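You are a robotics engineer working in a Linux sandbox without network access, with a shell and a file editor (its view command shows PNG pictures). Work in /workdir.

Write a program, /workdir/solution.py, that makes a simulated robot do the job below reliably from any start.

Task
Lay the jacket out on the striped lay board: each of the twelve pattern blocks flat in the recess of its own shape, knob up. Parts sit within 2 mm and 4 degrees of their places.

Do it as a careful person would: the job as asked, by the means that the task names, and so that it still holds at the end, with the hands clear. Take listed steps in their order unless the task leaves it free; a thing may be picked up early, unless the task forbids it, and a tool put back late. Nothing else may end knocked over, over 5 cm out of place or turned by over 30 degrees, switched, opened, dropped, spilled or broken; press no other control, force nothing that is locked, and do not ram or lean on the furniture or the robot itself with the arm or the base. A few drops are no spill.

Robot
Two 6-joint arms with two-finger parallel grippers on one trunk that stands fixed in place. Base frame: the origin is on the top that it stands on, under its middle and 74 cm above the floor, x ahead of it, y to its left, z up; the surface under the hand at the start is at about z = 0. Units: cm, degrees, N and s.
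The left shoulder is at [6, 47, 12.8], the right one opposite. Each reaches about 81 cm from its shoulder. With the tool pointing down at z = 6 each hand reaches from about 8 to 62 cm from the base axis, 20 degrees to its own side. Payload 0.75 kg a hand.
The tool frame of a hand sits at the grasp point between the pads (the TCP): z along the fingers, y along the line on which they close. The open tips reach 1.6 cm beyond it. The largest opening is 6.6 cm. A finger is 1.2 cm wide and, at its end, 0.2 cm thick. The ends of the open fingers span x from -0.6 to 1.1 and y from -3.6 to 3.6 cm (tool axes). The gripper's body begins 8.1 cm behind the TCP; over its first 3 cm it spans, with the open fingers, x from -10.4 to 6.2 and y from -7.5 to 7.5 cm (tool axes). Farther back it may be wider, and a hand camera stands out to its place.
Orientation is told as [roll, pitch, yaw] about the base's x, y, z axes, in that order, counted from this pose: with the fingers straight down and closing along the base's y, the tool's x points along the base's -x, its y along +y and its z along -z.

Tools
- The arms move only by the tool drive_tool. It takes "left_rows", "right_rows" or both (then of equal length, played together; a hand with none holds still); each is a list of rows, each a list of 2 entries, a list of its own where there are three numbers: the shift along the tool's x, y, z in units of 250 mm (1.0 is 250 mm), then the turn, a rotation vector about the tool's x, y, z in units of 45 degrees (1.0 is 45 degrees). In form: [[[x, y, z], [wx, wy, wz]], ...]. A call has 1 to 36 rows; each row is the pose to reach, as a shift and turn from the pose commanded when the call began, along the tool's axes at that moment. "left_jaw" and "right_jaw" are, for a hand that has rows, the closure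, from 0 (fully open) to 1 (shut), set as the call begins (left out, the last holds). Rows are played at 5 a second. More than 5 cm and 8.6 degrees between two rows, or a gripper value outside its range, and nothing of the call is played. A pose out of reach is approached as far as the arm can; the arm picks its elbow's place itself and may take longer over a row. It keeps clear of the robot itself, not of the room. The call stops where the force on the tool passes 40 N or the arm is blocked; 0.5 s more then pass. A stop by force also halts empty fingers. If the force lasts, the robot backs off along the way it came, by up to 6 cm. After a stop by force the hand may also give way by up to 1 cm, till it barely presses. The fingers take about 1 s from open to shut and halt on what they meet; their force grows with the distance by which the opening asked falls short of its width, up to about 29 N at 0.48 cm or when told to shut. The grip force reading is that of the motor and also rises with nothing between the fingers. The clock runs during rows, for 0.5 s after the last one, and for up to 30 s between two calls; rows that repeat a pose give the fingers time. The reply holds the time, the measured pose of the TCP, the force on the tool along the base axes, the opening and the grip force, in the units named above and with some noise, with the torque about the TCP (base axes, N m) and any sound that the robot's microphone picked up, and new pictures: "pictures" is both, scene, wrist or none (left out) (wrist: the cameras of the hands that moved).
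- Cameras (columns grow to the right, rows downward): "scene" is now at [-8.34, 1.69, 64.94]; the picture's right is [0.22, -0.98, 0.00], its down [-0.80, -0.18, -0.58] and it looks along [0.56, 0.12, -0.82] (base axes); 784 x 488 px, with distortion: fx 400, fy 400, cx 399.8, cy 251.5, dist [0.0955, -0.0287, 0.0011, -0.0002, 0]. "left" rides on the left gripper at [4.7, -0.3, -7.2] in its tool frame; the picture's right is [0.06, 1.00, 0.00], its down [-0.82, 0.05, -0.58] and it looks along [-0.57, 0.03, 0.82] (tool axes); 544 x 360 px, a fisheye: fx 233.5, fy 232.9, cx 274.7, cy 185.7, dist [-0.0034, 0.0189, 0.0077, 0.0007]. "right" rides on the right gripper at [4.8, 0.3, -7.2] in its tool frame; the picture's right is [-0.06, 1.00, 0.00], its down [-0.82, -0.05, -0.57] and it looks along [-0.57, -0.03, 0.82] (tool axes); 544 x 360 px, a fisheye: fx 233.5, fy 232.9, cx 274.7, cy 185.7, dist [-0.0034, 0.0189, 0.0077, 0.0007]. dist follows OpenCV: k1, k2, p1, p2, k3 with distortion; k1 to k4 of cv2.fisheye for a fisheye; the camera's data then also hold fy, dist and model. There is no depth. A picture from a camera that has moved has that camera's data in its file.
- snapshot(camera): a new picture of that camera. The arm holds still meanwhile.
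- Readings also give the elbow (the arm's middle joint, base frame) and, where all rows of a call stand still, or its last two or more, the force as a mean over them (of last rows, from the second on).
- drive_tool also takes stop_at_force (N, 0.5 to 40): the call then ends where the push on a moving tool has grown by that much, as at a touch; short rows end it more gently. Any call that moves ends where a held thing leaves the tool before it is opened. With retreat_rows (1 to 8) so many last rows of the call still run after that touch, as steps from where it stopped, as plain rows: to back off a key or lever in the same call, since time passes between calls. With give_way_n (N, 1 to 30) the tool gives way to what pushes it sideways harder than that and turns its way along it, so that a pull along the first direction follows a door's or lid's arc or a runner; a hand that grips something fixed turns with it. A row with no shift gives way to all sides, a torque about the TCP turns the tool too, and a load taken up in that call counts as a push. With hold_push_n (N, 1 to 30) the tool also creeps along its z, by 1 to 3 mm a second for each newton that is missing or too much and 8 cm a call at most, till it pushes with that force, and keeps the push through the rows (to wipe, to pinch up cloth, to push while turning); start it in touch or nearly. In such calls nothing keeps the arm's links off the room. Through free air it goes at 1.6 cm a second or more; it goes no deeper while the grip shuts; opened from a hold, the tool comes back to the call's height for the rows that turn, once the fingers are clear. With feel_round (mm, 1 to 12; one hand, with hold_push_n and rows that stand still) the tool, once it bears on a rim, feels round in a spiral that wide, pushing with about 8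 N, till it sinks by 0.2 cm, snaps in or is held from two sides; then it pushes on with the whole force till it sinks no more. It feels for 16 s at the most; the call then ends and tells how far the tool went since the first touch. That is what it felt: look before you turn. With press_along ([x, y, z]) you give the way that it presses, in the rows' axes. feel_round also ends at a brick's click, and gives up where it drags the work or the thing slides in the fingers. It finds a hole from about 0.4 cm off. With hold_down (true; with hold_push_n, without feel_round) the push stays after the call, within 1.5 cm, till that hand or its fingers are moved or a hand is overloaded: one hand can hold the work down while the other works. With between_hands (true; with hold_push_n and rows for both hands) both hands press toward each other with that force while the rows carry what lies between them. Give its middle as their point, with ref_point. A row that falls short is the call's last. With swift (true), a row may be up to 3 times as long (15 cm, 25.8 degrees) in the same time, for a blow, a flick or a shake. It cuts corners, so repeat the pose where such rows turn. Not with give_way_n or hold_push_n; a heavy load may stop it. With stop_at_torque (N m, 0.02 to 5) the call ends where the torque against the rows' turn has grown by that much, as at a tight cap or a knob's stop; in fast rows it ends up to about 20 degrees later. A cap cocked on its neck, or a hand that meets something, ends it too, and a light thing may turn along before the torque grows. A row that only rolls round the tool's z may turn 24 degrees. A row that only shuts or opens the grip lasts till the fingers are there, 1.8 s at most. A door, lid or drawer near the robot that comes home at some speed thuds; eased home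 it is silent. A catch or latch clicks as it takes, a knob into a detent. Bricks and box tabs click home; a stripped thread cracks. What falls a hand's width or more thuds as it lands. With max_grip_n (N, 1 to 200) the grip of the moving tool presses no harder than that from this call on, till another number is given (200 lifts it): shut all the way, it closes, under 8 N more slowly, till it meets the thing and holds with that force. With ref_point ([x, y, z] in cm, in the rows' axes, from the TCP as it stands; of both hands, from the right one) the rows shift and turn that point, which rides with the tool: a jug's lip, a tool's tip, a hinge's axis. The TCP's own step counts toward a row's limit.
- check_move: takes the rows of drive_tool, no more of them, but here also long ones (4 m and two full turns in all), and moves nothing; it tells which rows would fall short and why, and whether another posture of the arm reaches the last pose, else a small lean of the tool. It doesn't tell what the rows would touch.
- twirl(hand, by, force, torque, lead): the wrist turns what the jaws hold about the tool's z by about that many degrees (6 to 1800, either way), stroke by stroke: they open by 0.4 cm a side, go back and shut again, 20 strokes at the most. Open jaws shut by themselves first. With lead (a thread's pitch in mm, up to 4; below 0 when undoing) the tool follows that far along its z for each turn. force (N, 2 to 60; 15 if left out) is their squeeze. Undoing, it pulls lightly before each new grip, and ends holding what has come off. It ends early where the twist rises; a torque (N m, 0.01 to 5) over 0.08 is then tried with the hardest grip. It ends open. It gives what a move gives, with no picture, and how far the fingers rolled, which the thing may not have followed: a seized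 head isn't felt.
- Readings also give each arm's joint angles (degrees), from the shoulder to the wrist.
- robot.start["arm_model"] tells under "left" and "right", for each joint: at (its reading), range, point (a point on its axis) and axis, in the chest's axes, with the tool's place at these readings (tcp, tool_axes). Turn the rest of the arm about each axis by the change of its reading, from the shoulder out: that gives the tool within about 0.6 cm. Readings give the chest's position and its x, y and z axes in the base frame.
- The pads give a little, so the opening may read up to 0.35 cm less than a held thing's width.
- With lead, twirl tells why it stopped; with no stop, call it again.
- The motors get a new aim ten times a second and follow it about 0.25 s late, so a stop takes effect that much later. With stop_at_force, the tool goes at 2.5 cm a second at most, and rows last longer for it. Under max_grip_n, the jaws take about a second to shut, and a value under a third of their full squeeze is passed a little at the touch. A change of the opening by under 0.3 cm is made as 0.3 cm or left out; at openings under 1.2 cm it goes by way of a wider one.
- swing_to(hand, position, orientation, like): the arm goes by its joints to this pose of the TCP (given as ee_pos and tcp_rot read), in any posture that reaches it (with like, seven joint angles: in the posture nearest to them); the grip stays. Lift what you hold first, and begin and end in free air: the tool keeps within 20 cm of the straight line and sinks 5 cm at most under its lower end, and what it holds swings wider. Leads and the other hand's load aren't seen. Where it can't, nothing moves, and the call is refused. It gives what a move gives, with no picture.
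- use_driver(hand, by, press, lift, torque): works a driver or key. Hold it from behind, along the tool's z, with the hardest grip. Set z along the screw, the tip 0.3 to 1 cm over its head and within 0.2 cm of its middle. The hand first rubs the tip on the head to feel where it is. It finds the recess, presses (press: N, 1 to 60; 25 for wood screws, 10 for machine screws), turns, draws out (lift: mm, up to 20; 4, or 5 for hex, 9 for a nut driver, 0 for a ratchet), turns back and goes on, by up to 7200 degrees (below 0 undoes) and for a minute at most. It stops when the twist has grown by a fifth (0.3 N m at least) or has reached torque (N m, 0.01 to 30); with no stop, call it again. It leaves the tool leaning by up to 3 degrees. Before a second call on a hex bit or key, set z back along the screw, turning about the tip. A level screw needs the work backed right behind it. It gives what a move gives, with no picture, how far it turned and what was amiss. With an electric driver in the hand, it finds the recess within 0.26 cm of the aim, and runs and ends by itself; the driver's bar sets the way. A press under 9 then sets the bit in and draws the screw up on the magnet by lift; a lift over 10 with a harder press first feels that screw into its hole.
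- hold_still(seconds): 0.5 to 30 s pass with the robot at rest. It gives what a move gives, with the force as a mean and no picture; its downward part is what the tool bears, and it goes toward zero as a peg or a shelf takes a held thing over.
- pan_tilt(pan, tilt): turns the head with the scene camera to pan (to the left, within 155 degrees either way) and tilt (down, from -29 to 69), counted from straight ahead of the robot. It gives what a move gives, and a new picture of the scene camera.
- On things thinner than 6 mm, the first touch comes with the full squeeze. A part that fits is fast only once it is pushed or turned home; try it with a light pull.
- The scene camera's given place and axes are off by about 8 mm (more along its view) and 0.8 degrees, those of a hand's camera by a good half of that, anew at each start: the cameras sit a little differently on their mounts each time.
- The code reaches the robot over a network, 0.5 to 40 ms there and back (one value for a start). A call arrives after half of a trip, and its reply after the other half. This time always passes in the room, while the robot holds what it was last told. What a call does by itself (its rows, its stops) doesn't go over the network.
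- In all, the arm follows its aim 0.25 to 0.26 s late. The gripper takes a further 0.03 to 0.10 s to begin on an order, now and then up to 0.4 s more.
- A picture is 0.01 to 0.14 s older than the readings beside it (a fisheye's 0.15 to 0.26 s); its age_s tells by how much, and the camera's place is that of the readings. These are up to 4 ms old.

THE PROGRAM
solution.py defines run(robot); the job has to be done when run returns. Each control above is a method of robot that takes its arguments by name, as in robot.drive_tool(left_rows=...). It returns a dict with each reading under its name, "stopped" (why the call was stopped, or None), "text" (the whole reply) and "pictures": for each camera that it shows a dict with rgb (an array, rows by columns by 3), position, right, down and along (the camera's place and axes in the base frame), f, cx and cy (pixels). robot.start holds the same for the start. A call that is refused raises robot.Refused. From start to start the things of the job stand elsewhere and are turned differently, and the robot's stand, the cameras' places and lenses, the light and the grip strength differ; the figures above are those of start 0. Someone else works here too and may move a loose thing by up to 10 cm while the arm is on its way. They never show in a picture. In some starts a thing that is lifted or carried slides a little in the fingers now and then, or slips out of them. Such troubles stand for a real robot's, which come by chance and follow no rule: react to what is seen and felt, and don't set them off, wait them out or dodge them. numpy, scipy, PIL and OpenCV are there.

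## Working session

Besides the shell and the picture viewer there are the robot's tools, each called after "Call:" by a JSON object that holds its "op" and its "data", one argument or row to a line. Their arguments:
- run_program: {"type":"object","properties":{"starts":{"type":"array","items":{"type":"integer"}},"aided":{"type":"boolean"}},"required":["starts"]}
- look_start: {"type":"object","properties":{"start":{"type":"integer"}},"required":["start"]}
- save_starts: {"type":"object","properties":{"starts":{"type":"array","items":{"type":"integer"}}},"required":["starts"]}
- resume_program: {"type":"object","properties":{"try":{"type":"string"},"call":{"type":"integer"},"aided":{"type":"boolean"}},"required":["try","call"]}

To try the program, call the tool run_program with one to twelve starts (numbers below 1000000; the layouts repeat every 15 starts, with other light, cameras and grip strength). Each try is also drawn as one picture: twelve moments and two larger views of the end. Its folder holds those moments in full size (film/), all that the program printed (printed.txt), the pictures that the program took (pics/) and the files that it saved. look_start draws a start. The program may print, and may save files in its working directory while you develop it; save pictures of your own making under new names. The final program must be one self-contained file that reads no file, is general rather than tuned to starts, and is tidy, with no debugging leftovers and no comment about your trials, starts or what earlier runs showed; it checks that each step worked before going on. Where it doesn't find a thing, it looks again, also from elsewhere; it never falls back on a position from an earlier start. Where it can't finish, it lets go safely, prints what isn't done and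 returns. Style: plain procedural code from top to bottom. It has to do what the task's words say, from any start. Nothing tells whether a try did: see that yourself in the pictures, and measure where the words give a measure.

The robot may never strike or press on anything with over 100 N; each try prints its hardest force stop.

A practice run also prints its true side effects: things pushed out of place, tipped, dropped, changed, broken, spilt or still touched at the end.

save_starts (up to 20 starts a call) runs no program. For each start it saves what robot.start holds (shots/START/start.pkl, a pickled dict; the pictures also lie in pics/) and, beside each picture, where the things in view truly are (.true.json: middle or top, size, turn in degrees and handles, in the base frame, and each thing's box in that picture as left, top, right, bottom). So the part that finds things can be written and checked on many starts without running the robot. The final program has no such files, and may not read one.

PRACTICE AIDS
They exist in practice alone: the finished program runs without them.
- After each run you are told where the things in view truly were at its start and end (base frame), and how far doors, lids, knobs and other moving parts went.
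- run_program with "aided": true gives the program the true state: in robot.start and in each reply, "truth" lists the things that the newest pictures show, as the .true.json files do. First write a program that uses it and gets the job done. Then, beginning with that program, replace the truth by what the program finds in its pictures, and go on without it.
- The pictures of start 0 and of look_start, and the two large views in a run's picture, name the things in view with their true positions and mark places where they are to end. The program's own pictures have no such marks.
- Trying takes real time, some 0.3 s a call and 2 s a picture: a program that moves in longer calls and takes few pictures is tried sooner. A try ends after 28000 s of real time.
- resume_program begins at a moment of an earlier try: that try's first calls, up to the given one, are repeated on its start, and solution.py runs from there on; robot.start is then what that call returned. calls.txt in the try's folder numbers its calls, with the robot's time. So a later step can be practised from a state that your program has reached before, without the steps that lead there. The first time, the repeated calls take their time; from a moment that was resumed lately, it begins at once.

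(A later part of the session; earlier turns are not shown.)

```bash
cd /workdir && grep -n "confirm" runs/012_start*/printed.txt | python3 -c "
import sys,re,numpy as np
R=[]
for l in sys.stdin:
    m=re.search(r'<(.*) mm (.*)>',l); v=list(map(float,(m.group(1)+' '+m.group(2)).split())); R.append((l.split(':')[0][5:17],l.split('[')[1].split()[0],v))
V=np.array([r[2] for r in R]); print(len(V)); print('median abs',np.median(abs(V),0),'95%',np.percentile(abs(V),95,0))
for r in R:
    v=r[2]
    if np.hypot(v[0],v[1])>1.1 or abs(v[2])>1.0 or max(abs(v[3]),abs(v[4]))>0.9: print(r)
"; sed -n '/PLAN tan forepart/,/PLAN/p' runs/012_start10/printed.txt | head -120
```

```text
319
median abs [0.4  0.4  0.3  0.57 0.17 0.14] 95% [0.9   1.1   1.1   1.421 0.551 0.522]
('012_start10/', '80', [0.4, 0.1, -1.1, 0.21, 0.13, 0.19])
('012_start10/', '102', [-0.2, 0.6, -0.5, 1.34, 0.17, -0.14])
('012_start10/', '215', [-0.3, -1.1, -0.3, -0.42, -0.0, 0.01])
('012_start10/', '239', [0.3, -0.3, -0.3, 1.05, -0.69, 0.18])
('012_start10/', '262', [-0.3, 0.2, -0.9, -1.09, 0.38, -0.23])
('012_start10/', '371', [-1.1, -0.5, -1.1, 0.84, 0.37, -0.19])
('012_start10/', '416', [0.3, -0.5, -0.2, 1.34, -0.63, 0.17])
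('012_start10/', '420', [-0.4, 0.5, -0.8, 1.15, 0.19, -0.06])
('012_start10/', '428', [-0.4, -0.4, -0.5, 1.78, -0.02, 0.21])
('012_start10/', '432', [0.4, -0.4, -0.5, 1.25, -0.68, 0.14])
('012_start10/', '434', [-0.5, -1.8, -0.8, -0.06, -0.12, 0.1])
('012_start10/', '436', [-0.7, -0.4, -1.4, 0.97, -0.1, -0.4])
('012_start10/', '441', [-0.5, -1.8, -0.8, -0.02, -0.16, 0.15])
('012_start10/', '462', [-0.4, -1.8, -0.8, 0.11, -0.02, 0.12])
('012_start10/', '470', [-0.3, -1.4, -0.3, 0.0, 0.11, 0.13])
('012_start10/', '475', [0.3, -0.7, -0.1, 1.22, -0.74, 0.17])
('012_start10/', '477', [0.2, -1.1, -0.9, 0.88, -0.16, 0.16])
('012_start10/', '479', [-0.3, 0.3, -0.6, 1.4, 0.15, -0.01])
('012_start10/', '485', [-0.0, -0.4, -1.0, 1.06, -0.09, -0.1])
('012_start10/', '487', [-0.3, -0.7, -0.4, 1.79, 0.06, 0.24])
('012_start10/', '491', [0.5, -0.6, -0.6, 1.38, -0.85, 0.19])
('012_start10/', '493', [-0.6, -1.8, -1.1, 0.04, 0.4, -0.21])
('012_start10/', '495', [-1.0, -0.5, -2.0, 1.45, -0.44, -0.56])
('012_start10/', '500', [-0.2, -1.5, -0.3, -0.0, 0.13, 0.17])
('012_start10/', '505', [0.4, -0.8, -0.2, 1.28, -0.55, 0.14])
('012_start10/', '507', [0.3, -1.2, -0.8, 0.93, -0.15, 0.2])
('012_start10/', '509', [-0.3, 0.1, -0.6, 1.15, 0.17, -0.02])
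('012_start10/', '511', [0.4, -0.2, -1.2, 0.32, 0.01, 0.16])
('012_start10/', '515', [0.1, -0.6, -1.1, 1.52, 0.06, -0.23])
('012_start10/', '517', [-0.5, -0.8, -0.3, 1.39, -0.41, 0.27])
('012_start10/', '519', [0.0, -0.2, -1.1, -0.16, -0.04, -0.11])
('012_start10/', '521', [0.7, -0.7, -0.7, 1.26, -0.69, 0.17])
('012_start10/', '523', [-0.6, -1.9, -1.2, 0.1, 0.39, -0.22])
('012_start10/', '525', [-1.0, -0.6, -2.1, 1.51, -0.3, -0.62])
('012_start10/', '530', [-0.2, -1.6, -0.4, -0.03, 0.06, 0.14])
('012_start10/', '535', [0.5, -0.9, -0.3, 1.32, -0.52, 0.12])
('012_start10/', '537', [0.2, -1.3, -0.9, 0.88, -0.18, 0.17])
('012_start10/', '539', [-0.3, -0.1, -0.6, 1.26, 0.09, -0.01])
('012_start10/', '541', [0.4, -0.2, -1.3, 0.14, 0.04, 0.19])
('012_start10/', '545', [0.1, -0.7, -1.1, 1.42, 0.01, -0.13])
('012_start10/', '547', [-0.2, -1.0, -0.5, 1.92, 0.13, 0.27])
('012_start10/', '549', [0.0, -0.1, -1.2, -0.13, 0.02, -0.07])
('012_start10/', '551', [0.6, -0.8, -0.7, 1.33, -0.78, 0.23])
('012_start10/', '553', [-0.8, -2.1, -1.4, 0.13, 0.37, -0.23])
('012_start10/', '555', [-0.8, -0.6, -2.0, 1.27, -0.23, -0.52])
('012_start11/', '434', [-0.1, 0.0, 0.3, -0.97, 0.14, 0.42])
('012_start12/', '71', [0.4, 0.4, 0.0, 0.99, 0.08, 0.05])
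('012_start12/', '189', [0.6, -0.5, -0.5, -1.13, -0.72, -0.29])
('012_start12/', '267', [-1.1, -0.8, -0.4, -0.3, 0.06, -0.03])
('012_start12/', '363', [0.4, 0.2, -0.4, 1.12, -0.16, -0.09])
('012_start12/', '371', [0.3, 0.4, -0.2, -1.1, -0.18, -0.15])
('012_start12/', '373', [0.3, -0.6, -0.3, -1.2, -0.21, -0.06])
('012_start12/', '375', [0.4, 0.5, -0.7, -1.06, -0.0, -0.12])
('012_start12/', '387', [0.2, 0.6, -0.1, -1.06, -0.11, 0.16])
('012_start13/', '117', [-0.5, -0.1, -0.8, -1.53, -0.04, -0.17])
('012_start13/', '167', [0.1, -0.1, -0.4, -1.16, -0.07, 0.03])
('012_start13/', '385', [0.3, 0.2, -0.3, -1.23, -0.17, 0.08])
('012_start13/', '388', [-0.3, 0.9, -0.2, -1.15, 0.15, 0.15])
('012_start13/', '402', [-0.6, -0.1, -0.8, -1.23, -0.16, -0.19])
('012_start13/', '407', [0.0, -0.2, -0.3, -1.15, 0.04, 0.06])
('012_start13/', '411', [-0.3, -0.9, -0.1, -0.91, 0.4, 0.12])
('012_start14/', '260', [0.0, -1.4, -0.5, -0.05, 0.12, -0.02])
('012_start14/', '349', [-1.0, 0.8, -0.3, -0.68, -0.12, 0.05])
('012_start14/', '417', [-0.3, 0.6, 5.5, 3.45, 0.15, 0.11])
('012_start14/', '455', [-0.6, 0.6, -0.2, -0.95, 0.18, 0.17])
('012_start14/', '467', [0.5, -0.4, 0.1, -0.92, -0.18, -0.12])
('012_start15/', '57', [-0.0, -0.2, -0.5, 1.12, -0.3, 0.21])
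('012_start15/', '81', [-0.8, -0.0, -0.2, -1.1, 0.01, 0.64])
('012_start15/', '132', [0.1, -0.5, -0.3, 1.23, 0.05, 0.29])
('012_start15/', '378', [-0.7, -0.4, -0.2, -0.97, -0.23, 0.56])
('012_start15/', '380', [0.2, 0.2, -0.2, -0.98, 0.08, 0.06])
('012_start15/', '389', [-0.4, -0.0, -0.4, -1.06, -0.0, -0.62])
('012_start15/', '391', [0.0, -0.3, -0.2, -1.31, -0.07, 0.32])
('012_start4/p', '133', [0.7, 0.9, -0.4, -0.28, -0.38, 0.12])
('012_start4/p', '213', [-0.3, -0.2, -0.2, 1.43, -0.25, -0.2])
('012_start4/p', '270', [-0.6, -0.3, -1.1, 0.69, 0.48, -0.44])
('012_start5/p', '53', [0.7, -0.5, -0.6, -1.39, -0.12, 0.15])
('012_start5/p', '75', [-0.1, 0.1, -0.4, -1.24, -0.16, 0.0])
('012_start5/p', '106', [-0.9, 0.2, -0.7, 1.83, -0.08, 0.05])
('012_start5/p', '131', [0.0, -0.3, -0.9, 1.81, 0.35, 0.06])
('012_start5/p', '154', [0.9, -0.6, -0.7, 1.13, 0.25, -0.16])
('012_start5/p', '184', [-0.1, -0.2, -1.1, 0.15, 0.01, 0.15])
('012_start5/p', '238', [-0.7, -0.3, -0.1, 0.91, 0.05, 0.06])
('012_start5/p', '322', [1.4, -0.1, -0.7, 1.39, -0.03, 0.22])
('012_start5/p', '403', [-0.1, -0.2, -1.2, -0.13, -0.09, 0.31])
('012_start5/p', '407', [-0.0, 0.6, -0.9, -1.68, 0.02, 0.07])
('012_start5/p', '409', [-0.1, 0.1, -0.4, -1.21, -0.19, 0.06])
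('012_start5/p', '413', [0.2, -0.1, -0.9, -1.22, -0.1, 0.17])
('012_start5/p', '417', [-0.8, 0.3, -0.5, -1.68, 0.07, 0.01])
('012_start5/p', '424', [-1.0, 0.3, -0.6, 1.84, 0.01, -0.0])
('012_start6/p', '171', [-0.3, -0.9, -0.1, 1.11, 0.1, -0.02])
('012_start7/p', '153', [-0.9, 0.1, -0.2, 0.92, 0.01, -0.2])
('012_start7/p', '206', [0.6, -0.1, -0.2, -0.98, -0.13, 0.01])
('012_start7/p', '260', [-1.1, -0.1, -0.3, -0.71, -0.12, 0.39])
('012_start7/p', '418', [0.6, -0.2, -0.0, -0.99, -0.14, 0.02])
('012_start7/p', '420', [-0.6, 0.5, -0.2, -0.94, 0.31, -0.13])
('012_start8/p', '65', [0.4, 0.0, -0.2, -1.38, -0.27, -0.17])
('012_start8/p', '93', [0.2, 0.1, -0.3, -1.22, 0.1, 0.05])
('012_start8/p', '228', [0.2, -1.0, -0.5, 1.53, -0.08, 0.07])
('012_start8/p', '282', [-0.7, -1.1, -0.3, -0.05, 0.54, -0.08])
('012_start8/p', '341', [0.9, -0.7, -0.2, -0.21, 0.12, -0.11])
('012_start8/p', '384', [0.6, -0.5, -0.3, -1.03, -0.08, -0.06])
('012_start8/p', '390', [-0.5, -0.7, 0.5, 1.11, 0.37, 0.1])
('012_start8/p', '392', [0.4, -0.6, -0.2, -0.96, 0.04, 0.02])
('012_start8/p', '394', [0.4, -0.3, -0.8, -1.01, -0.1, 0.02])
('012_start8/p', '398', [0.1, 0.1, -0.6, -1.34, 0.22, 0.03])
('012_start8/p', '408', [-0.1, 0.3, -0.4, 1.22, -0.18, -0.2])
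('012_start9/p', '124', [0.0, -0.3, 2.1, 8.79, -0.78, 0.69])
('012_start9/p', '312', [0.2, 1.1, -0.2, -0.16, 0.55, 0.18])
('012_start9/p', '345', [0.4, -1.2, -0.1, 0.76, 0.15, 0.21])
('012_start9/p', '387', [0.2, -0.6, -0.1, 0.99, -0.4, 0.12])
('012_start9/p', '410', [0.5, -1.2, -0.1, 0.91, 0.26, 0.28])
[172 343s] PLAN tan forepart right tilt 8 heading -100 seat (24.53 -32.91 0.81 yaw 138.8 tilt 0.0) -> (38.82 1.21 2.40 yaw 172.8 tilt 0.0)
[176 356s]    fit tan forepart 248 0.98 <0.1 -0.0 -0.0 mm -0.12 0.15 -0.04>
[176 356s]     candidate tan forepart 0.91
[176 356s]   look tan forepart (24.48 -32.98 0.78 yaw 138.7 tilt 0.2) moved <-0.1 0.9 -0.2 mm -0.13 0.14 -0.06>
[178 360s]    fit tan forepart 191 0.96 <0.1 -0.0 -0.2 mm 0.12 -0.00 0.06>
[179 362s]   at grip <-0.2 0.3 -0.1 mm -0.25 -0.29 -0.11>
[181 366s]   lifted 1.12 22.8
[183 371s]    fit tan forepart 113 0.74 <-0.2 -0.1 0.5 mm 0.01 -0.10 -0.07>
[183 371s]       free 112 0.73 <-0.2 -0.1 0.7 mm -0.68 0.03 -0.09>
[183 371s]    board 239 0.84 <0.2 -0.7 0.2 mm 0.08 -0.06 0.02>
[188 378s]    fit tan forepart 149 0.97 <0.1 0.0 -0.1 mm -0.33 -0.08 0.08>
[188 378s]    board 138 0.90 <-0.2 0.3 0.1 mm -0.08 -0.01 0.07>
[188 378s]   hover miss True <0.4 1.5 10.4 mm 0.15 -0.11 0.07>
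[192 382s]   low miss <-0.3 -0.5 9.5 mm -0.10 0.04 0.04>
[193 384s]   bearing <-0.0 -0.9 5.4 mm -0.20 0.07 0.05> ('F', [-0.2, -0.2, 3.4])
[194 391s]   stirred <0.8 0.7 4.8 mm 0.07 -0.34 -0.13> ('F', [-2.5, -2.9, 5.6])
[195 398s]   stirred <0.5 0.6 3.0 mm 0.22 -0.22 -0.45> ('F', [2.1, 3.7, 7.7])
[196 399s]   pressed <0.0 -0.9 2.6 mm -0.27 -0.02 -0.22> ('F', [0.4, -0.1, 11.1])
[201 405s]    fit tan forepart 110 0.71 <-0.7 -1.6 -2.5 mm 0.20 0.83 0.31>
[201 405s]       free 135 0.87 <-0.3 -1.9 -3.6 mm -0.53 0.49 0.39>
[201 405s]    board 153 0.71 <0.4 -0.0 -0.3 mm 0.03 0.07 -0.04>
[201 405s]   hover miss True <-0.7 -2.8 7.5 mm -0.59 0.26 0.37>
[204 408s]    fit tan forepart 136 0.87 <-0.1 0.8 -0.0 mm -0.45 0.01 -0.67>
[204 408s]    board 145 0.82 <-0.2 0.1 0.1 mm -0.02 -0.05 -0.01>
[204 408s]   hover miss True <-0.6 0.2 11.8 mm -0.49 0.30 -0.61>
[207 412s]   low miss <-0.2 -0.5 8.2 mm -0.32 0.18 -0.10>
[208 413s]   bearing <-0.1 -0.5 4.5 mm -0.32 0.20 0.24> ('F', [0.4, 1.6, 2.2])
[209 420s]   stirred <0.1 0.4 0.5 mm 0.29 -0.04 -0.08> ('F', [-1.0, -1.5, 0.5])
[210 422s]   pressed <0.1 -1.4 -1.1 mm -0.27 0.02 0.24> ('F', [6.2, 7.1, 4.4])
[215 428s]    fit tan forepart 207 0.87 <-0.3 -1.1 -0.3 mm -0.42 -0.00 0.01>
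[215 428s]   confirm <-0.3 -1.1 -0.3 mm -0.42 -0.00 0.01>
[215 428s] PLAN green undersleeve right tilt 8 heading -90 seat (63.09 -33.53 0.77 yaw 92.8 tilt 0.0) -> (23.51 -0.94 2.40 yaw 172.8 tilt 0.0)
[438 844s] PLAN tan forepart right tilt 12 heading -90 seat (38.35 1.32 3.04 yaw 173.2 tilt 0.0) -> (38.82 1.21 2.40 yaw 172.8 tilt 0.0)
[440 852s]    fit tan forepart 221 0.84 <-0.2 -0.2 -0.6 mm -0.34 -0.05 0.00>
[440 852s]       free 222 0.84 <-0.2 -0.2 -0.6 mm -0.35 -0.06 0.00>
[440 852s]     candidate tan forepart 0.79
[440 852s]   look tan forepart (38.82 1.36 2.35 yaw 172.9 tilt 0.3) moved <-4.6 -1.0 -6.9 mm -0.33 -0.05 -0.30>
[441 853s]    fit tan forepart 219 0.83 <-0.5 -1.8 -0.8 mm -0.02 -0.16 0.15>
[441 853s]       free 218 0.82 <-0.5 -1.8 -0.8 mm -0.07 -0.18 0.16>
[441 853s]   confirm <-0.5 -1.8 -0.8 mm -0.02 -0.16 0.15>
[444 857s]    fit tan forepart 174 0.87 <-0.0 -0.2 0.1 mm 0.00 0.15 0.01>
[447 861s]   at grip <-0.4 0.4 -0.1 mm -0.01 -0.16 0.11>
[449 865s]   lifted 1.1 23.0
[451 867s]    fit tan forepart 106 0.71 <0.1 0.1 0.2 mm -0.05 -0.40 0.12>
[451 867s]       free 107 0.72 <-0.0 0.0 -0.0 mm 0.48 -0.72 0.22>
[451 867s]    board 170 0.65 <0.5 -0.1 0.5 mm -0.17 -0.21 -0.06>
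[454 871s]    fit tan forepart 136 0.91 <-0.1 0.2 0.5 mm 0.14 0.21 -0.10>
[454 871s]    board 119 0.79 <-0.3 0.4 0.2 mm -0.16 -0.20 0.05>
[454 871s]   hover miss True <-0.1 0.0 12.1 mm 0.35 0.49 -0.31>
[455 872s]   low miss <-0.3 0.2 8.5 mm 0.21 -0.13 0.31>
[456 874s]   bearing <0.7 -0.9 2.4 mm -0.13 0.17 0.21> ('F', [5.1, 6.0, 0.3])
[457 875s]   pressed <0.3 -1.4 -0.8 mm -0.44 0.27 0.09> ('F', [1.8, 2.4, 7.6])
[462 882s]    fit tan forepart 212 0.87 <-0.4 -1.8 -0.8 mm 0.11 -0.02 0.12>
[462 882s]   confirm <-0.4 -1.8 -0.8 mm 0.11 -0.02 0.12>
Taking stock, as the tan forepart doesn't lie flat in its recess.
[467 893s] check board 1379 0.93 <-0.2 0.1 0.2 mm -0.16 -0.01 0.02>
[467 893s] found tan forepart 0.91 (38.37 1.32 3.04 yaw 173.2 tilt 0.0)
[467 893s]    head sees green forepart 1.00
[467 893s]    head sees green backpart 1.00
[467 893s]    head sees tan backpart 1.00
[467 893s]    head sees green sleeve 1.00
[467 893s]    head sees green undersleeve 0.99
[467 893s]    head sees tan undersleeve 0.94
[467 893s]    head sees tan collar 1.00
[467 893s]    head sees tan belt 1.00
[467 893s]    head sees tan pocket 0.99
[467 893s]    head sees tan pocket 1.00
[467 893s] PLAN tan forepart left tilt 4 heading 90 seat (38.37 1.32 3.04 yaw 173.2 tilt 0.0) -> (38.82 1.21 2.40 yaw 172.8 tilt 0.0)
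[497 956s] PLAN tan forepart left tilt 4 heading 90 seat (38.37 1.32 3.04 yaw 173.2 tilt 0.0) -> (38.82 1.21 2.40 yaw 172.8 tilt 0.0)
[499 964s]    fit tan forepart 252 1.00 <-0.0 0.1 -0.3 mm -0.01 -0.01 0.00>
[499 964s]     candidate tan forepart 0.93
[499 964s]   look tan forepart (38.86 1.28 2.43 yaw 172.9 tilt 0.0) moved <-5.0 -0.2 -6.2 mm -0.02 0.01 -0.39>
[500 965s]    fit tan forepart 252 1.00 <-0.2 -1.5 -0.3 mm -0.00 0.13 0.17>
[500 965s]   confirm <-0.2 -1.5 -0.3 mm -0.00 0.13 0.17>
[503 976s]    fit green forepart 240 1.00 <0.5 -0.7 -0.0 mm 0.82 -0.27 -0.07>
[503 976s]   confirm <0.5 -0.7 -0.0 mm 0.82 -0.27 -0.07>
[505 980s]    fit green sleeve 197 1.00 <0.4 -0.8 -0.2 mm 1.28 -0.55 0.14>
[505 980s]   confirm <0.4 -0.8 -0.2 mm 1.28 -0.55 0.14>
[507 982s]    fit tan undersleeve 157 0.94 <0.3 -1.2 -0.8 mm 0.93 -0.15 0.20>
[507 982s]   confirm <0.3 -1.2 -0.8 mm 0.93 -0.15 0.20>
[509 985s]    fit tan backpart 222 0.96 <-0.3 0.1 -0.6 mm 1.15 0.17 -0.02>
[509 985s]   confirm <-0.3 0.1 -0.6 mm 1.15 0.17 -0.02>
[511 989s]    fit tan pocket 93 1.00 <0.4 -0.2 -1.2 mm 0.32 0.01 0.16>
[511 989s]   confirm <0.4 -0.2 -1.2 mm 0.32 0.01 0.16>
[513 992s]    fit tan belt 102 1.00 <0.4 0.2 -0.9 mm -0.06 -0.18 0.51>
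[513 992s]   confirm <0.4 0.2 -0.9 mm -0.06 -0.18 0.51>
[515 994s]    fit tan collar 125 0.99 <0.1 -0.6 -1.1 mm 1.52 0.06 -0.23>
[515 994s]   confirm <0.1 -0.6 -1.1 mm 1.52 0.06 -0.23>
[517 997s]    fit green backpart 227 1.00 <-0.5 -0.8 -0.3 mm 1.39 -0.41 0.27>
[517 997s]   confirm <-0.5 -0.8 -0.3 mm 1.39 -0.41 0.27>
[519 1001s]    fit tan pocket 92 0.99 <0.0 -0.2 -1.1 mm -0.16 -0.04 -0.11>
[519 1001s]   confirm <0.0 -0.2 -1.1 mm -0.16 -0.04 -0.11>
[521 1004s]    fit green undersleeve 161 0.98 <0.7 -0.7 -0.7 mm 1.26 -0.69 0.17>
[521 1004s]   confirm <0.7 -0.7 -0.7 mm 1.26 -0.69 0.17>
[523 1007s]    fit tan forepart 219 0.84 <-0.6 -1.9 -1.2 mm 0.10 0.39 -0.22>
[523 1007s]       free 219 0.84 <-0.6 -2.0 -1.3 mm 0.05 0.48 -0.24>
[523 1007s]   confirm <-0.6 -1.9 -1.2 mm 0.10 0.39 -0.22>
The tan forepart is out of its recess.
[525 1010s]    fit tan sleeve 161 0.82 <-1.0 -0.6 -2.1 mm 1.51 -0.30 -0.62>
[525 1010s]       free 163 0.83 <-1.4 -0.7 -2.6 mm 1.31 -0.61 -0.58>
[525 1010s]   confirm <-1.0 -0.6 -2.1 mm 1.51 -0.30 -0.62>
[527 1019s] check board 1377 0.93 <-0.1 0.2 0.6 mm -0.22 -0.06 -0.00>
[527 1019s] found tan forepart 0.91 (38.37 1.32 3.05 yaw 173.2 tilt 0.0)
[527 1019s]    head sees green forepart 1.00
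[527 1019s]    head sees green backpart 1.00
[527 1019s]    head sees tan backpart 1.00
[527 1019s]    head sees tan sleeve 1.00
[527 1019s]    head sees green sleeve 1.00
[527 1019s]    head sees green undersleeve 0.99
[527 1019s]    head sees tan undersleeve 0.94
[527 1019s]    head sees tan collar 1.00
[527 1019s]    head sees tan belt 1.00
[527 1019s]    head sees tan pocket 0.99
[527 1019s]    head sees tan pocket 1.00
[527 1019s] PLAN tan forepart left tilt 4 heading 90 seat (38.37 1.32 3.05 yaw 173.2 tilt 0.0) -> (38.82 1.21 2.40 yaw 172.8 tilt 0.0)
```

```bash
cd /workdir && awk -F'[][ ]' '($2>=100 && $2<=160)||!/^\[/' runs/012_start9/printed.txt | grep -v "head sees\|found" | head -70; echo ......; awk -F'[][ ]' '($2>=312 && $2<=366)' runs/012_start9/printed.txt | grep -v "head sees"
```

```text
[101 229s]    fit green backpart 196 0.84 <-0.2 -0.0 -0.1 mm -0.19 -0.27 0.08>
[101 229s]     candidate green backpart 0.78
[101 229s]    fit green backpart 60 0.26 <0.5 -0.3 0.9 mm 0.08 0.19 0.16>
[101 229s]       free 67 0.29 <1.1 -0.4 0.8 mm 1.93 1.61 0.59>
[101 229s]     candidate green backpart 0.37
[101 229s]   look green backpart (46.55 45.33 0.70 yaw 89.3 tilt 0.3) moved <4.5 -1.9 -0.6 mm -0.19 -0.28 -0.02>
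[103 232s]    fit green backpart 174 0.93 <-0.7 -0.2 -0.9 mm 0.34 -0.19 0.05>
[104 234s]   at grip <0.5 -1.0 0.3 mm 0.18 -0.18 -0.11>
[106 239s]   lifted 1.12 21.5
[108 245s]    fit green backpart 78 0.51 <1.7 1.0 -1.4 mm -0.06 -1.14 -0.04>
[108 245s]       free 149 0.97 <0.0 -0.3 -6.4 mm -0.27 0.20 -0.78>
[108 245s]    board 423 0.87 <-1.2 -0.5 -0.6 mm 0.01 -0.10 -0.05>
[111 249s]    fit green backpart 153 0.98 <-0.0 0.1 0.1 mm 0.21 -0.09 0.00>
[111 249s]    board 299 0.86 <0.1 0.1 0.0 mm 0.07 -0.05 -0.01>
[111 249s]   hover miss True <-0.2 -0.3 12.3 mm 0.05 -0.02 0.06>
[114 252s]   low miss <-0.3 0.1 8.3 mm -0.13 -0.10 0.04>
[115 254s]   bearing <-0.5 0.8 6.2 mm -0.01 0.00 -0.03> ('F', [0.5, -0.4, 7.6])
[116 261s]   stirred <0.6 0.2 3.3 mm -0.01 -0.10 -0.13> ('F', [-1.6, 2.5, 3.5])
[117 262s]   pressed <0.2 0.8 2.6 mm 0.16 -0.03 -0.11> ('F', [-3.3, 1.1, 11.1])
[118 269s]   stirred <0.1 -1.8 0.6 mm -0.30 -0.30 0.08> ('F', [-0.5, 0.3, 6.6])
[119 271s]   pressed <0.0 -0.3 -0.5 mm -0.03 0.04 0.16> ('F', [-3.9, 4.7, 7.2])
[124 278s]    fit green backpart 199 0.87 <0.0 -0.3 2.1 mm 8.79 -0.78 0.69>
[124 278s]   confirm <0.0 -0.3 2.1 mm 8.79 -0.78 0.69>
Taking stock, as the green backpart doesn't lie flat in its recess.
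[129 287s] check board 1520 0.94 <0.0 0.0 0.2 mm 0.02 -0.03 -0.01>
[129 287s] PLAN green backpart left tilt 0 heading 90 seat (37.33 12.09 3.01 yaw -167.8 tilt 0.0) -> (37.38 12.18 2.40 yaw -168.1 tilt 0.0)
[131 300s]    fit green backpart 230 1.00 <-0.0 0.7 -3.5 mm 9.48 -0.45 -0.01>
[131 300s]     candidate green backpart 0.76
[131 300s]   look green backpart (37.52 12.24 2.75 yaw -167.9 tilt 9.5) moved <-2.2 -1.1 -2.6 mm 9.49 -0.47 -0.11>
[133 303s]    fit green backpart 179 1.00 <-0.0 0.5 -0.4 mm 0.72 -0.23 -0.17>
[134 305s]   at grip <0.4 0.6 -0.2 mm -0.17 -0.13 0.01>
[136 309s]   lifted 1.12 20.3
[138 312s]    fit green backpart 137 0.98 <-0.7 0.8 -0.9 mm 0.10 -0.05 -0.20>
[138 312s]    board 385 0.88 <-1.0 -0.8 -0.8 mm 0.00 -0.02 -0.13>
[140 314s]    fit green backpart 140 1.00 <-0.1 -0.2 0.2 mm 0.35 -0.05 -0.01>
[140 314s]    board 297 0.95 <0.1 0.3 -0.4 mm -0.05 -0.07 -0.11>
[140 314s]   hover miss True <0.0 -0.9 11.7 mm 0.32 0.01 0.12>
[144 319s]   low miss <0.0 -1.6 7.4 mm 0.02 -0.06 0.10>
[145 321s]   bearing <-1.1 0.1 5.6 mm 0.16 0.44 -0.20> ('F', [-2.4, 4.0, 3.3])
[146 328s]   stirred <-0.0 0.8 2.6 mm 0.07 0.12 -0.18> ('F', [-2.5, 4.2, 1.4])
[147 329s]   pressed <-0.3 0.4 -0.3 mm 0.25 -0.01 0.09> ('F', [-0.2, -0.4, 8.1])
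[152 337s]    fit green backpart 214 1.00 <0.6 -0.1 0.5 mm -0.65 -0.11 -0.41>
[152 337s]   confirm <0.6 -0.1 0.5 mm -0.65 -0.11 -0.41>
[152 337s] PLAN green forepart left tilt 4 heading 90 seat (32.90 53.45 0.78 yaw -105.0 tilt 0.0) -> (39.22 -0.22 2.40 yaw -168.1 tilt 0.0)
[154 344s]    fit green forepart 176 0.70 <0.1 -0.0 0.0 mm 0.04 0.10 0.06>
[154 344s]     candidate green forepart 0.72
[154 344s]    fit green forepart 72 0.29 <-0.0 0.7 0.9 mm -0.04 0.06 0.51>
[154 344s]       free 88 0.35 <3.3 0.4 0.8 mm 0.79 6.82 -3.23>
[154 344s]     candidate green forepart 0.27
[154 344s]   look green forepart (33.10 54.09 0.81 yaw -105.1 tilt 0.1) moved <-6.7 0.2 0.3 mm 0.03 0.10 -0.17>
[156 346s]    fit green forepart 154 0.79 <0.1 0.3 -0.8 mm -0.20 0.04 0.07>
[157 348s]   at grip <0.9 -0.0 0.3 mm 0.18 0.08 -0.12>
[159 353s]   lifted 1.12 21.0
Taking stock, as the tan forepart doesn't lie flat in its recess.
All twelve blocks lie flat in their recesses.
......
[312 632s]    fit tan pocket 80 0.99 <0.2 1.1 -0.2 mm -0.16 0.55 0.18>
[312 632s]   confirm <0.2 1.1 -0.2 mm -0.16 0.55 0.18>
[312 632s] PLAN tan forepart left tilt 32 heading -70 seat (12.22 -19.34 0.77 yaw -45.2 tilt 0.0) -> (37.11 18.48 2.40 yaw -168.1 tilt 0.0)
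[317 651s]    fit tan forepart 257 1.00 <0.0 -0.1 -0.1 mm -0.44 -0.00 0.03>
[317 651s]     candidate tan forepart 0.89
[317 651s]   look tan forepart (11.91 -19.41 0.98 yaw -45.5 tilt 0.5) moved <-1.7 -2.7 2.1 mm -0.55 0.03 -0.30>
[319 654s]    fit tan forepart 229 1.00 <-0.1 -0.6 0.2 mm -0.05 -0.05 -0.01>
[322 658s]   at grip <0.9 0.7 0.0 mm -0.07 0.23 -0.34>
[324 662s]   lifted 1.12 20.9
[327 676s]    fit tan forepart 102 0.56 <-0.0 0.1 0.1 mm -0.04 -0.12 -0.21>
[327 676s]       free 102 0.56 <0.0 0.1 0.0 mm -0.15 -0.13 -0.20>
[327 676s]    board 232 0.85 <-0.6 -1.8 -1.8 mm 0.06 0.17 -0.00>
[329 679s]    fit tan forepart 139 0.77 <0.2 0.6 0.3 mm -0.01 -0.04 0.09>
[329 679s]       free 137 0.76 <0.2 0.6 0.3 mm -0.02 -0.07 0.11>
[329 679s]    board 109 0.64 <0.4 -0.2 -0.1 mm 0.01 -0.07 -0.09>
[329 679s]   hover miss True <0.1 0.4 12.1 mm 0.05 0.02 0.14>
[330 680s]   low miss <0.1 0.3 8.2 mm 0.13 0.07 0.20>
[331 682s]   bearing <0.2 -0.6 2.2 mm -0.14 -0.08 -0.02> ('F', [-1.8, 1.9, 1.2])
[332 683s]   pressed <0.4 -0.6 0.1 mm -0.29 -0.03 0.28> ('F', [-3.5, 3.6, 7.5])
[337 690s]    fit tan forepart 107 0.47 <0.3 -1.0 -0.0 mm -0.47 0.05 0.05>
[337 690s]       free 105 0.46 <0.3 -1.1 -0.1 mm -0.54 0.03 0.05>
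[337 690s]   confirm <0.3 -1.0 -0.0 mm -0.47 0.05 0.05>
[342 702s] check board 1376 0.92 <0.0 -0.0 0.5 mm -0.03 -0.01 0.04>
[342 702s] found tan forepart 0.91 (36.60 18.41 3.02 yaw -167.7 tilt 0.0)
[342 702s] found tan belt 0.87 (63.99 -3.71 0.76 yaw -91.4 tilt 0.0)
[342 702s] PLAN tan forepart left tilt 0 heading 90 seat (36.60 18.41 3.02 yaw -167.7 tilt 0.0) -> (37.11 18.48 2.40 yaw -168.1 tilt 0.0)
[344 708s]    fit tan forepart 178 0.71 <-1.3 0.8 -2.9 mm 0.76 0.23 0.26>
[344 708s]       free 177 0.71 <-1.3 0.8 -3.0 mm 0.80 0.27 0.26>
[344 708s]     candidate tan forepart 0.57
[344 708s]   look tan forepart (37.19 18.71 2.31 yaw -168.0 tilt 0.8) moved <-6.4 -1.7 -7.1 mm 0.74 0.24 -0.24>
[345 709s]    fit tan forepart 180 0.72 <0.4 -1.2 -0.1 mm 0.76 0.15 0.21>
[345 709s]       free 180 0.72 <0.6 -1.2 -0.3 mm 1.20 0.58 0.37>
[345 709s]   confirm <0.4 -1.2 -0.1 mm 0.76 0.15 0.21>
[345 709s] PLAN tan belt right tilt 44 heading 110 shift (63.99 -3.71 0.76 yaw -91.4 tilt 0.0) -> (50.00 -15.00 0.75 yaw -92.1 tilt 0.0)
[348 721s]    fit tan belt 96 0.95 <0.3 4.1 -4.0 mm 0.12 -0.31 -0.24>
[348 721s]     candidate tan belt 0.77
[348 721s]   look tan belt (63.62 -3.74 0.22 yaw -91.1 tilt 0.3) moved <0.4 -3.7 -5.4 mm 0.10 -0.31 0.32>
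[350 724s]    fit tan belt 95 0.93 <-0.5 0.2 -0.5 mm 0.20 -0.19 -0.11>
[351 726s]   at grip <0.6 0.2 -0.1 mm 0.11 0.35 0.00>
[353 731s]   lifted 1.09 20.7
[361 747s] PLAN tan belt right tilt 0 heading 90 seat (49.94 -14.86 0.75 yaw -91.9 tilt 0.0) -> (25.65 4.64 2.40 yaw 11.9 tilt 0.0)
[363 751s]    fit tan belt 102 1.00 <-0.2 0.5 -1.7 mm 0.06 0.00 -0.02>
[363 751s]     candidate tan belt 0.92
[363 751s]   look tan belt (50.02 -15.19 0.43 yaw -92.2 tilt 0.1) moved <3.2 0.9 -3.2 mm 0.06 0.00 -0.30>
[365 754s]    fit tan belt 84 1.00 <-0.8 -0.3 -0.9 mm -0.02 -0.02 0.22>
[366 756s]   at grip <-0.5 0.1 -0.1 mm 0.26 0.21 0.06>
```

```bash
cd /workdir && awk -F'[][ ]' '($2>=349 && $2<=450)' runs/012_start14/printed.txt | grep -v "head sees"; echo ....; awk -F'[][ ]' '($2>=150 && $2<=170)' runs/012_start12/printed.txt | grep -v "head sees"
```

```text
[349 643s]    fit green sleeve 186 1.00 <-1.0 0.8 -0.3 mm -0.68 -0.12 0.05>
[349 643s]   confirm <-1.0 0.8 -0.3 mm -0.68 -0.12 0.05>
[349 643s] PLAN tan backpart right tilt 0 heading 90 shift (40.51 -29.01 0.76 yaw -71.7 tilt 0.0) -> (20.00 -9.00 0.75 yaw 15.6 tilt 0.0)
[351 648s]    fit tan backpart 240 1.00 <0.1 0.0 -0.0 mm -0.57 0.11 0.04>
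[351 648s]     candidate tan backpart 0.95
[351 648s]   look tan backpart (40.50 -29.14 0.65 yaw -71.3 tilt 0.6) moved <1.3 -0.4 -1.1 mm -0.60 0.11 0.39>
[353 651s]    fit tan backpart 181 0.99 <0.1 0.1 0.3 mm -0.10 0.13 0.04>
[354 653s]   at grip <-0.7 0.4 -0.1 mm 0.10 -0.29 0.22>
[356 658s]   lifted 1.08 33.5
[364 674s] PLAN tan backpart left tilt 4 heading -80 seat (20.08 -9.02 0.75 yaw 15.7 tilt 0.0) -> (29.58 26.49 2.40 yaw -86.9 tilt 0.0)
[368 690s]    fit tan backpart 239 1.00 <0.0 -0.0 0.0 mm 0.15 0.06 -0.02>
[368 690s]     candidate tan backpart 0.95
[368 690s]   look tan backpart (20.06 -8.92 0.72 yaw 15.4 tilt 0.2) moved <0.1 1.0 -0.3 mm 0.16 0.06 -0.30>
[371 694s]    fit tan backpart 184 0.98 <0.4 -0.4 0.1 mm 0.23 0.01 0.05>
[373 697s]   at grip <-0.6 0.7 -0.6 mm -0.04 -0.05 -0.03>
[375 701s]   lifted 1.12 32.7
[376 703s] !! stopped in row 8 (left hand): the held thing left the tool; the commanded pose is now the measured one []
[381 715s] check board 1387 0.96 <-0.0 0.4 -0.0 mm -0.14 0.04 -0.01>
[381 715s] found tan backpart 0.93 (23.55 -5.73 0.77 yaw 5.6 tilt 0.0)
[381 715s] PLAN tan backpart left tilt 0 heading 60 seat (23.55 -5.73 0.77 yaw 5.6 tilt 0.0) -> (29.58 26.49 2.40 yaw -86.9 tilt 0.0)
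[383 724s]    fit tan backpart 229 0.99 <-0.0 -0.0 0.2 mm -0.55 -0.17 -0.03>
[383 724s]     candidate tan backpart 0.94
[383 724s]   look tan backpart (23.42 -5.67 0.77 yaw 5.4 tilt 0.6) moved <-1.2 0.8 0.0 mm -0.56 -0.17 -0.19>
[385 726s]    fit tan backpart 174 0.88 <0.5 0.0 -0.9 mm 0.28 0.47 0.16>
[389 732s]   at grip <0.5 0.4 -0.9 mm -0.20 0.03 -0.01>
[391 736s]   lifted 1.12 33.1
[393 742s]    fit tan backpart 128 0.79 <-0.3 0.2 0.4 mm 0.03 0.35 0.21>
[393 742s]       free 127 0.78 <-0.5 0.2 0.3 mm 0.58 0.40 0.24>
[393 742s]    board 388 0.96 <0.2 1.4 1.0 mm 0.02 -0.19 0.10>
[398 748s]    fit tan backpart 154 0.95 <-0.1 -0.0 0.2 mm 0.16 0.06 -0.06>
[398 748s]    board 238 0.96 <0.0 0.4 -0.2 mm -0.00 0.10 0.04>
[398 748s]   hover miss True <0.2 -0.5 12.5 mm 0.15 -0.18 -0.10>
[400 750s]   low miss <-0.3 -0.2 8.3 mm 0.03 0.05 0.00>
[401 752s]   bearing <1.2 1.6 5.9 mm 0.29 -0.24 -0.21> ('F', [-1.0, -0.2, 9.5])
[402 759s]   stirred <1.2 1.6 5.0 mm 0.39 -0.18 0.01> ('F', [-2.7, 3.0, 10.1])
[403 766s]   stirred <1.1 1.0 4.5 mm 0.33 -0.04 -0.31> ('F', [-1.5, 1.0, 12.5])
[405 768s]    fit tan backpart 151 0.93 <0.5 0.6 0.6 mm 0.76 -0.37 0.55>
[405 768s]    board 230 0.96 <-0.0 0.3 0.1 mm 0.06 0.03 0.01>
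[405 768s]   hover miss True <0.7 0.2 11.5 mm 1.09 -0.53 0.34>
[407 770s]   low miss <0.0 -0.6 8.7 mm -0.17 0.03 -0.10>
[408 772s]   bearing <0.3 1.3 4.7 mm 0.13 -0.01 0.14> ('F', [-0.7, 0.6, 9.6])
[409 778s]   stirred <0.6 1.5 4.3 mm 0.27 -0.00 -0.05> ('F', [-0.4, 0.5, 7.6])
[410 780s]   pressed <0.7 1.3 2.8 mm 0.34 -0.10 -0.04> ('F', [-3.3, 2.0, 16.8])
[411 787s]   stirred <-0.3 -0.1 0.6 mm -0.09 0.36 0.06> ('F', [-0.8, -0.5, 9.0])
[412 788s]   pressed <-0.1 0.0 0.3 mm -0.02 0.24 0.14> ('F', [-7.0, 3.1, 18.8])
[417 795s]    fit tan backpart 206 0.92 <-0.3 0.6 5.5 mm 3.45 0.15 0.11>
[417 795s]   confirm <-0.3 0.6 5.5 mm 3.45 0.15 0.11>
[422 803s] check board 1293 0.90 <-0.1 0.7 -0.3 mm -0.08 0.15 -0.02>
[422 803s] found tan backpart 0.79 (29.36 26.41 3.05 yaw -87.0 tilt 0.0)
[422 803s] PLAN tan backpart left tilt 0 heading 90 seat (29.36 26.41 3.05 yaw -87.0 tilt 0.0) -> (29.58 26.49 2.40 yaw -86.9 tilt 0.0)
[424 808s]    fit tan backpart 223 1.00 <-0.1 0.7 -2.9 mm 9.57 0.06 0.04>
[424 808s]     candidate tan backpart 0.68
[424 808s]   look tan backpart (29.75 26.56 2.82 yaw -86.7 tilt 9.6) moved <-1.4 4.0 -2.4 mm 9.58 0.08 0.24>
[426 810s]    fit tan backpart 181 1.00 <-0.4 0.6 -0.5 mm 0.71 0.41 0.22>
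[427 812s]   at grip <0.1 0.0 0.6 mm -0.05 0.12 -0.24>
[429 816s]   lifted 1.08 33.1
[431 819s]    fit tan backpart 119 0.86 <0.3 0.6 0.2 mm 0.04 0.12 0.01>
[431 819s]    board 320 0.94 <0.1 1.7 0.8 mm 0.01 -0.11 0.20>
[434 822s]    fit tan backpart 115 0.83 <0.0 -0.0 -0.2 mm 0.12 -0.09 -0.02>
[434 822s]       free 114 0.82 <-0.1 -0.0 -0.2 mm 0.28 -0.19 -0.04>
[434 822s]    board 217 0.94 <-0.0 0.7 0.0 mm 0.02 -0.02 0.00>
[434 822s]   hover miss True <0.8 -0.6 11.4 mm 0.18 0.00 -0.25>
[438 827s]   low miss <-0.2 -0.3 7.0 mm 0.13 -0.12 0.08>
[439 829s]   bearing <-0.4 -0.7 2.2 mm -0.10 0.09 0.07> ('F', [-1.6, 0.4, 2.1])
[440 830s]   pressed <0.0 -0.2 -0.3 mm -0.08 0.08 0.07> ('F', [-1.0, 0.9, 11.8])
[445 837s]    fit tan backpart 211 1.00 <-0.5 -0.3 -0.2 mm -0.79 0.17 0.07>
[445 837s]   confirm <-0.5 -0.3 -0.2 mm -0.79 0.17 0.07>
[448 847s]    fit tan pocket 93 1.00 <0.3 -0.3 -0.4 mm -0.40 -0.10 0.03>
[448 847s]   confirm <0.3 -0.3 -0.4 mm -0.40 -0.10 0.03>
....
[151 324s]    fit green sleeve 189 0.99 <0.0 -0.1 0.2 mm -0.51 0.10 0.06>
[151 324s]     candidate green sleeve 0.95
[151 324s]   look green sleeve (36.96 -40.66 0.81 yaw -86.2 tilt 0.5) moved <-0.9 0.6 0.3 mm -0.54 0.12 -0.06>
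[154 328s]    fit green sleeve 0 0.00 <0.0 0.0 0.0 mm 0.00 -0.00 -0.00>
[154 328s]       free 0 0.00 <0.0 0.0 0.0 mm 0.00 -0.00 -0.00>
[155 330s] PLAN green sleeve right tilt 12 heading 100 seat (36.96 -40.66 0.81 yaw -86.2 tilt 0.5) -> (45.13 -1.97 2.40 yaw -78.9 tilt 0.0)
[162 340s] check board 1504 0.98 <0.1 0.2 -0.0 mm -0.02 0.05 0.04>
[162 340s] found tan forepart 0.95 (19.31 -31.68 0.81 yaw -44.8 tilt 0.0)
[162 340s] found green sleeve 0.94 (29.18 -36.61 0.77 yaw -84.0 tilt 0.0)
[162 340s] found tan backpart 0.93 (48.28 -30.69 0.78 yaw 98.7 tilt 0.0)
[162 340s] found tan collar 0.91 (62.17 3.42 0.76 yaw 74.6 tilt 0.0)
[162 340s] found tan belt 0.90 (64.60 -23.95 0.75 yaw -152.1 tilt 0.0)
[162 340s] found tan pocket 0.89 (55.79 20.25 0.75 yaw -3.3 tilt 0.0)
[162 340s] found green undersleeve 0.81 (64.78 -37.97 0.75 yaw -10.1 tilt 0.0)
[162 340s] PLAN green undersleeve right tilt 12 heading 60 seat (64.78 -37.97 0.75 yaw -10.1 tilt 0.0) -> (29.71 -3.82 2.40 yaw -78.9 tilt 0.0)
[164 347s]    fit green undersleeve 157 0.99 <-0.1 0.0 -0.0 mm -0.39 -0.21 -0.10>
[164 347s]     candidate green undersleeve 0.94
[164 347s]   look green undersleeve (64.89 -37.92 0.71 yaw -10.6 tilt 0.5) moved <1.0 0.7 -0.4 mm -0.41 -0.21 -0.55>
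[166 350s]    fit green undersleeve 132 0.99 <-0.2 -0.0 -0.1 mm -0.23 -0.09 -0.13>
[170 355s]   at grip <1.3 0.5 1.0 mm -0.17 0.08 0.10>
```

```bash
cd /workdir && ls runs/012_start9/pics | tr '\n' ' ' | cut -c1-1500; cat dev/mont.py
```

```text
000_left.json 000_left.png 000_right.json 000_right.png 000_scene.json 000_scene.png 003_scene.json 003_scene.png 005_left.json 005_left.png 008_left.json 008_left.png 011_left.json 011_left.png 015_left.json 015_left.png 018_left.json 018_left.png 022_right.json 022_right.png 025_right.json 025_right.png 028_right.json 028_right.png 032_right.json 032_right.png 035_right.json 035_right.png 039_scene.json 039_scene.png 043_right.json 043_right.png 045_right.json 045_right.png 052_right.json 052_right.png 054_right.json 054_right.png 067_right.json 067_right.png 071_left.json 071_left.png 074_left.json 074_left.png 080_left.json 080_left.png 083_left.json 083_left.png 096_left.json 096_left.png 098_left.json 098_left.png 101_left.json 101_left.png 107_left.json 107_left.png 110_left.json 110_left.png 122_left.json 122_left.png 125_left.json 125_left.png 127_left.json 127_left.png 133_left.json 133_left.png 136_left.json 136_left.png 151_left.json 151_left.png 156_scene.json 156_scene.png 158_left.json 158_left.png 161_left.json 161_left.png 166_left.json 166_left.png 168_left.json 168_left.png 181_left.json 181_left.png 184_left.json 184_left.png 186_left.json 186_left.png 192_left.json 192_left.png 197_left.json 197_left.png 209_left.json 209_left.png 211_left.json 211_left.png 214_left.json 214_left.png 221_left.json 221_left.png 226_left.json 226_left.png 238_left.json 238_left.png 240_left.json 240_left.png 242_left.json 242_left.png 248_left.json 248_left.png 253_left.jso
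import sys,cv2,numpy as np
def mont(ims,cols,out,scale=1):
    ims=[cv2.resize(i,None,fx=scale,fy=scale,interpolation=cv2.INTER_AREA if scale<1 else cv2.INTER_CUBIC) for i in ims]
    H=max(i.shape[0] for i in ims);W=max(i.shape[1] for i in ims)
    ims=[cv2.copyMakeBorder(i,0,H-i.shape[0],0,W-i.shape[1],cv2.BORDER_CONSTANT) for i in ims]
    while len(ims)%cols: ims.append(ims[0]*0)
    cv2.imwrite(out,np.vstack([np.hstack(ims[k:k+cols]) for k in range(0,len(ims),cols)]))
if __name__=='__main__':
    mont([cv2.imread(f) for f in sys.argv[4:]],int(sys.argv[2]),sys.argv[1],float(sys.argv[3]))
```

```bash
cd /workdir && ls runs/012_start9/pics/*.png | xargs -n1 basename | tr '\n' ' ' | cut -c900-
```

```text
5_right.png 327_right.png 335_right.png 340_right.png 353_right.png 359_left.png 361_left.png 369_left.png 371_left.png 380_left.png 385_scene.png 387_left.png 388_left.png 391_right.png 393_right.png 407_right.png 409_right.png 414_right.png 418_right.png 430_right.png 432_right.png 434_right.png 436_right.png 438_right.png 440_right.png 444_left.png 446_left.png 448_left.png 450_left.png 452_left.png 454_left.png 456_left.png 458_scene.png 
```

```bash
cd /workdir/runs/012_start9/pics && python3 /workdir/dev/mont.py /workdir/v/a.png 2 1.4 369_left.png 371_left.png 380_left.png 388_left.png
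```

```text
(no output)
```

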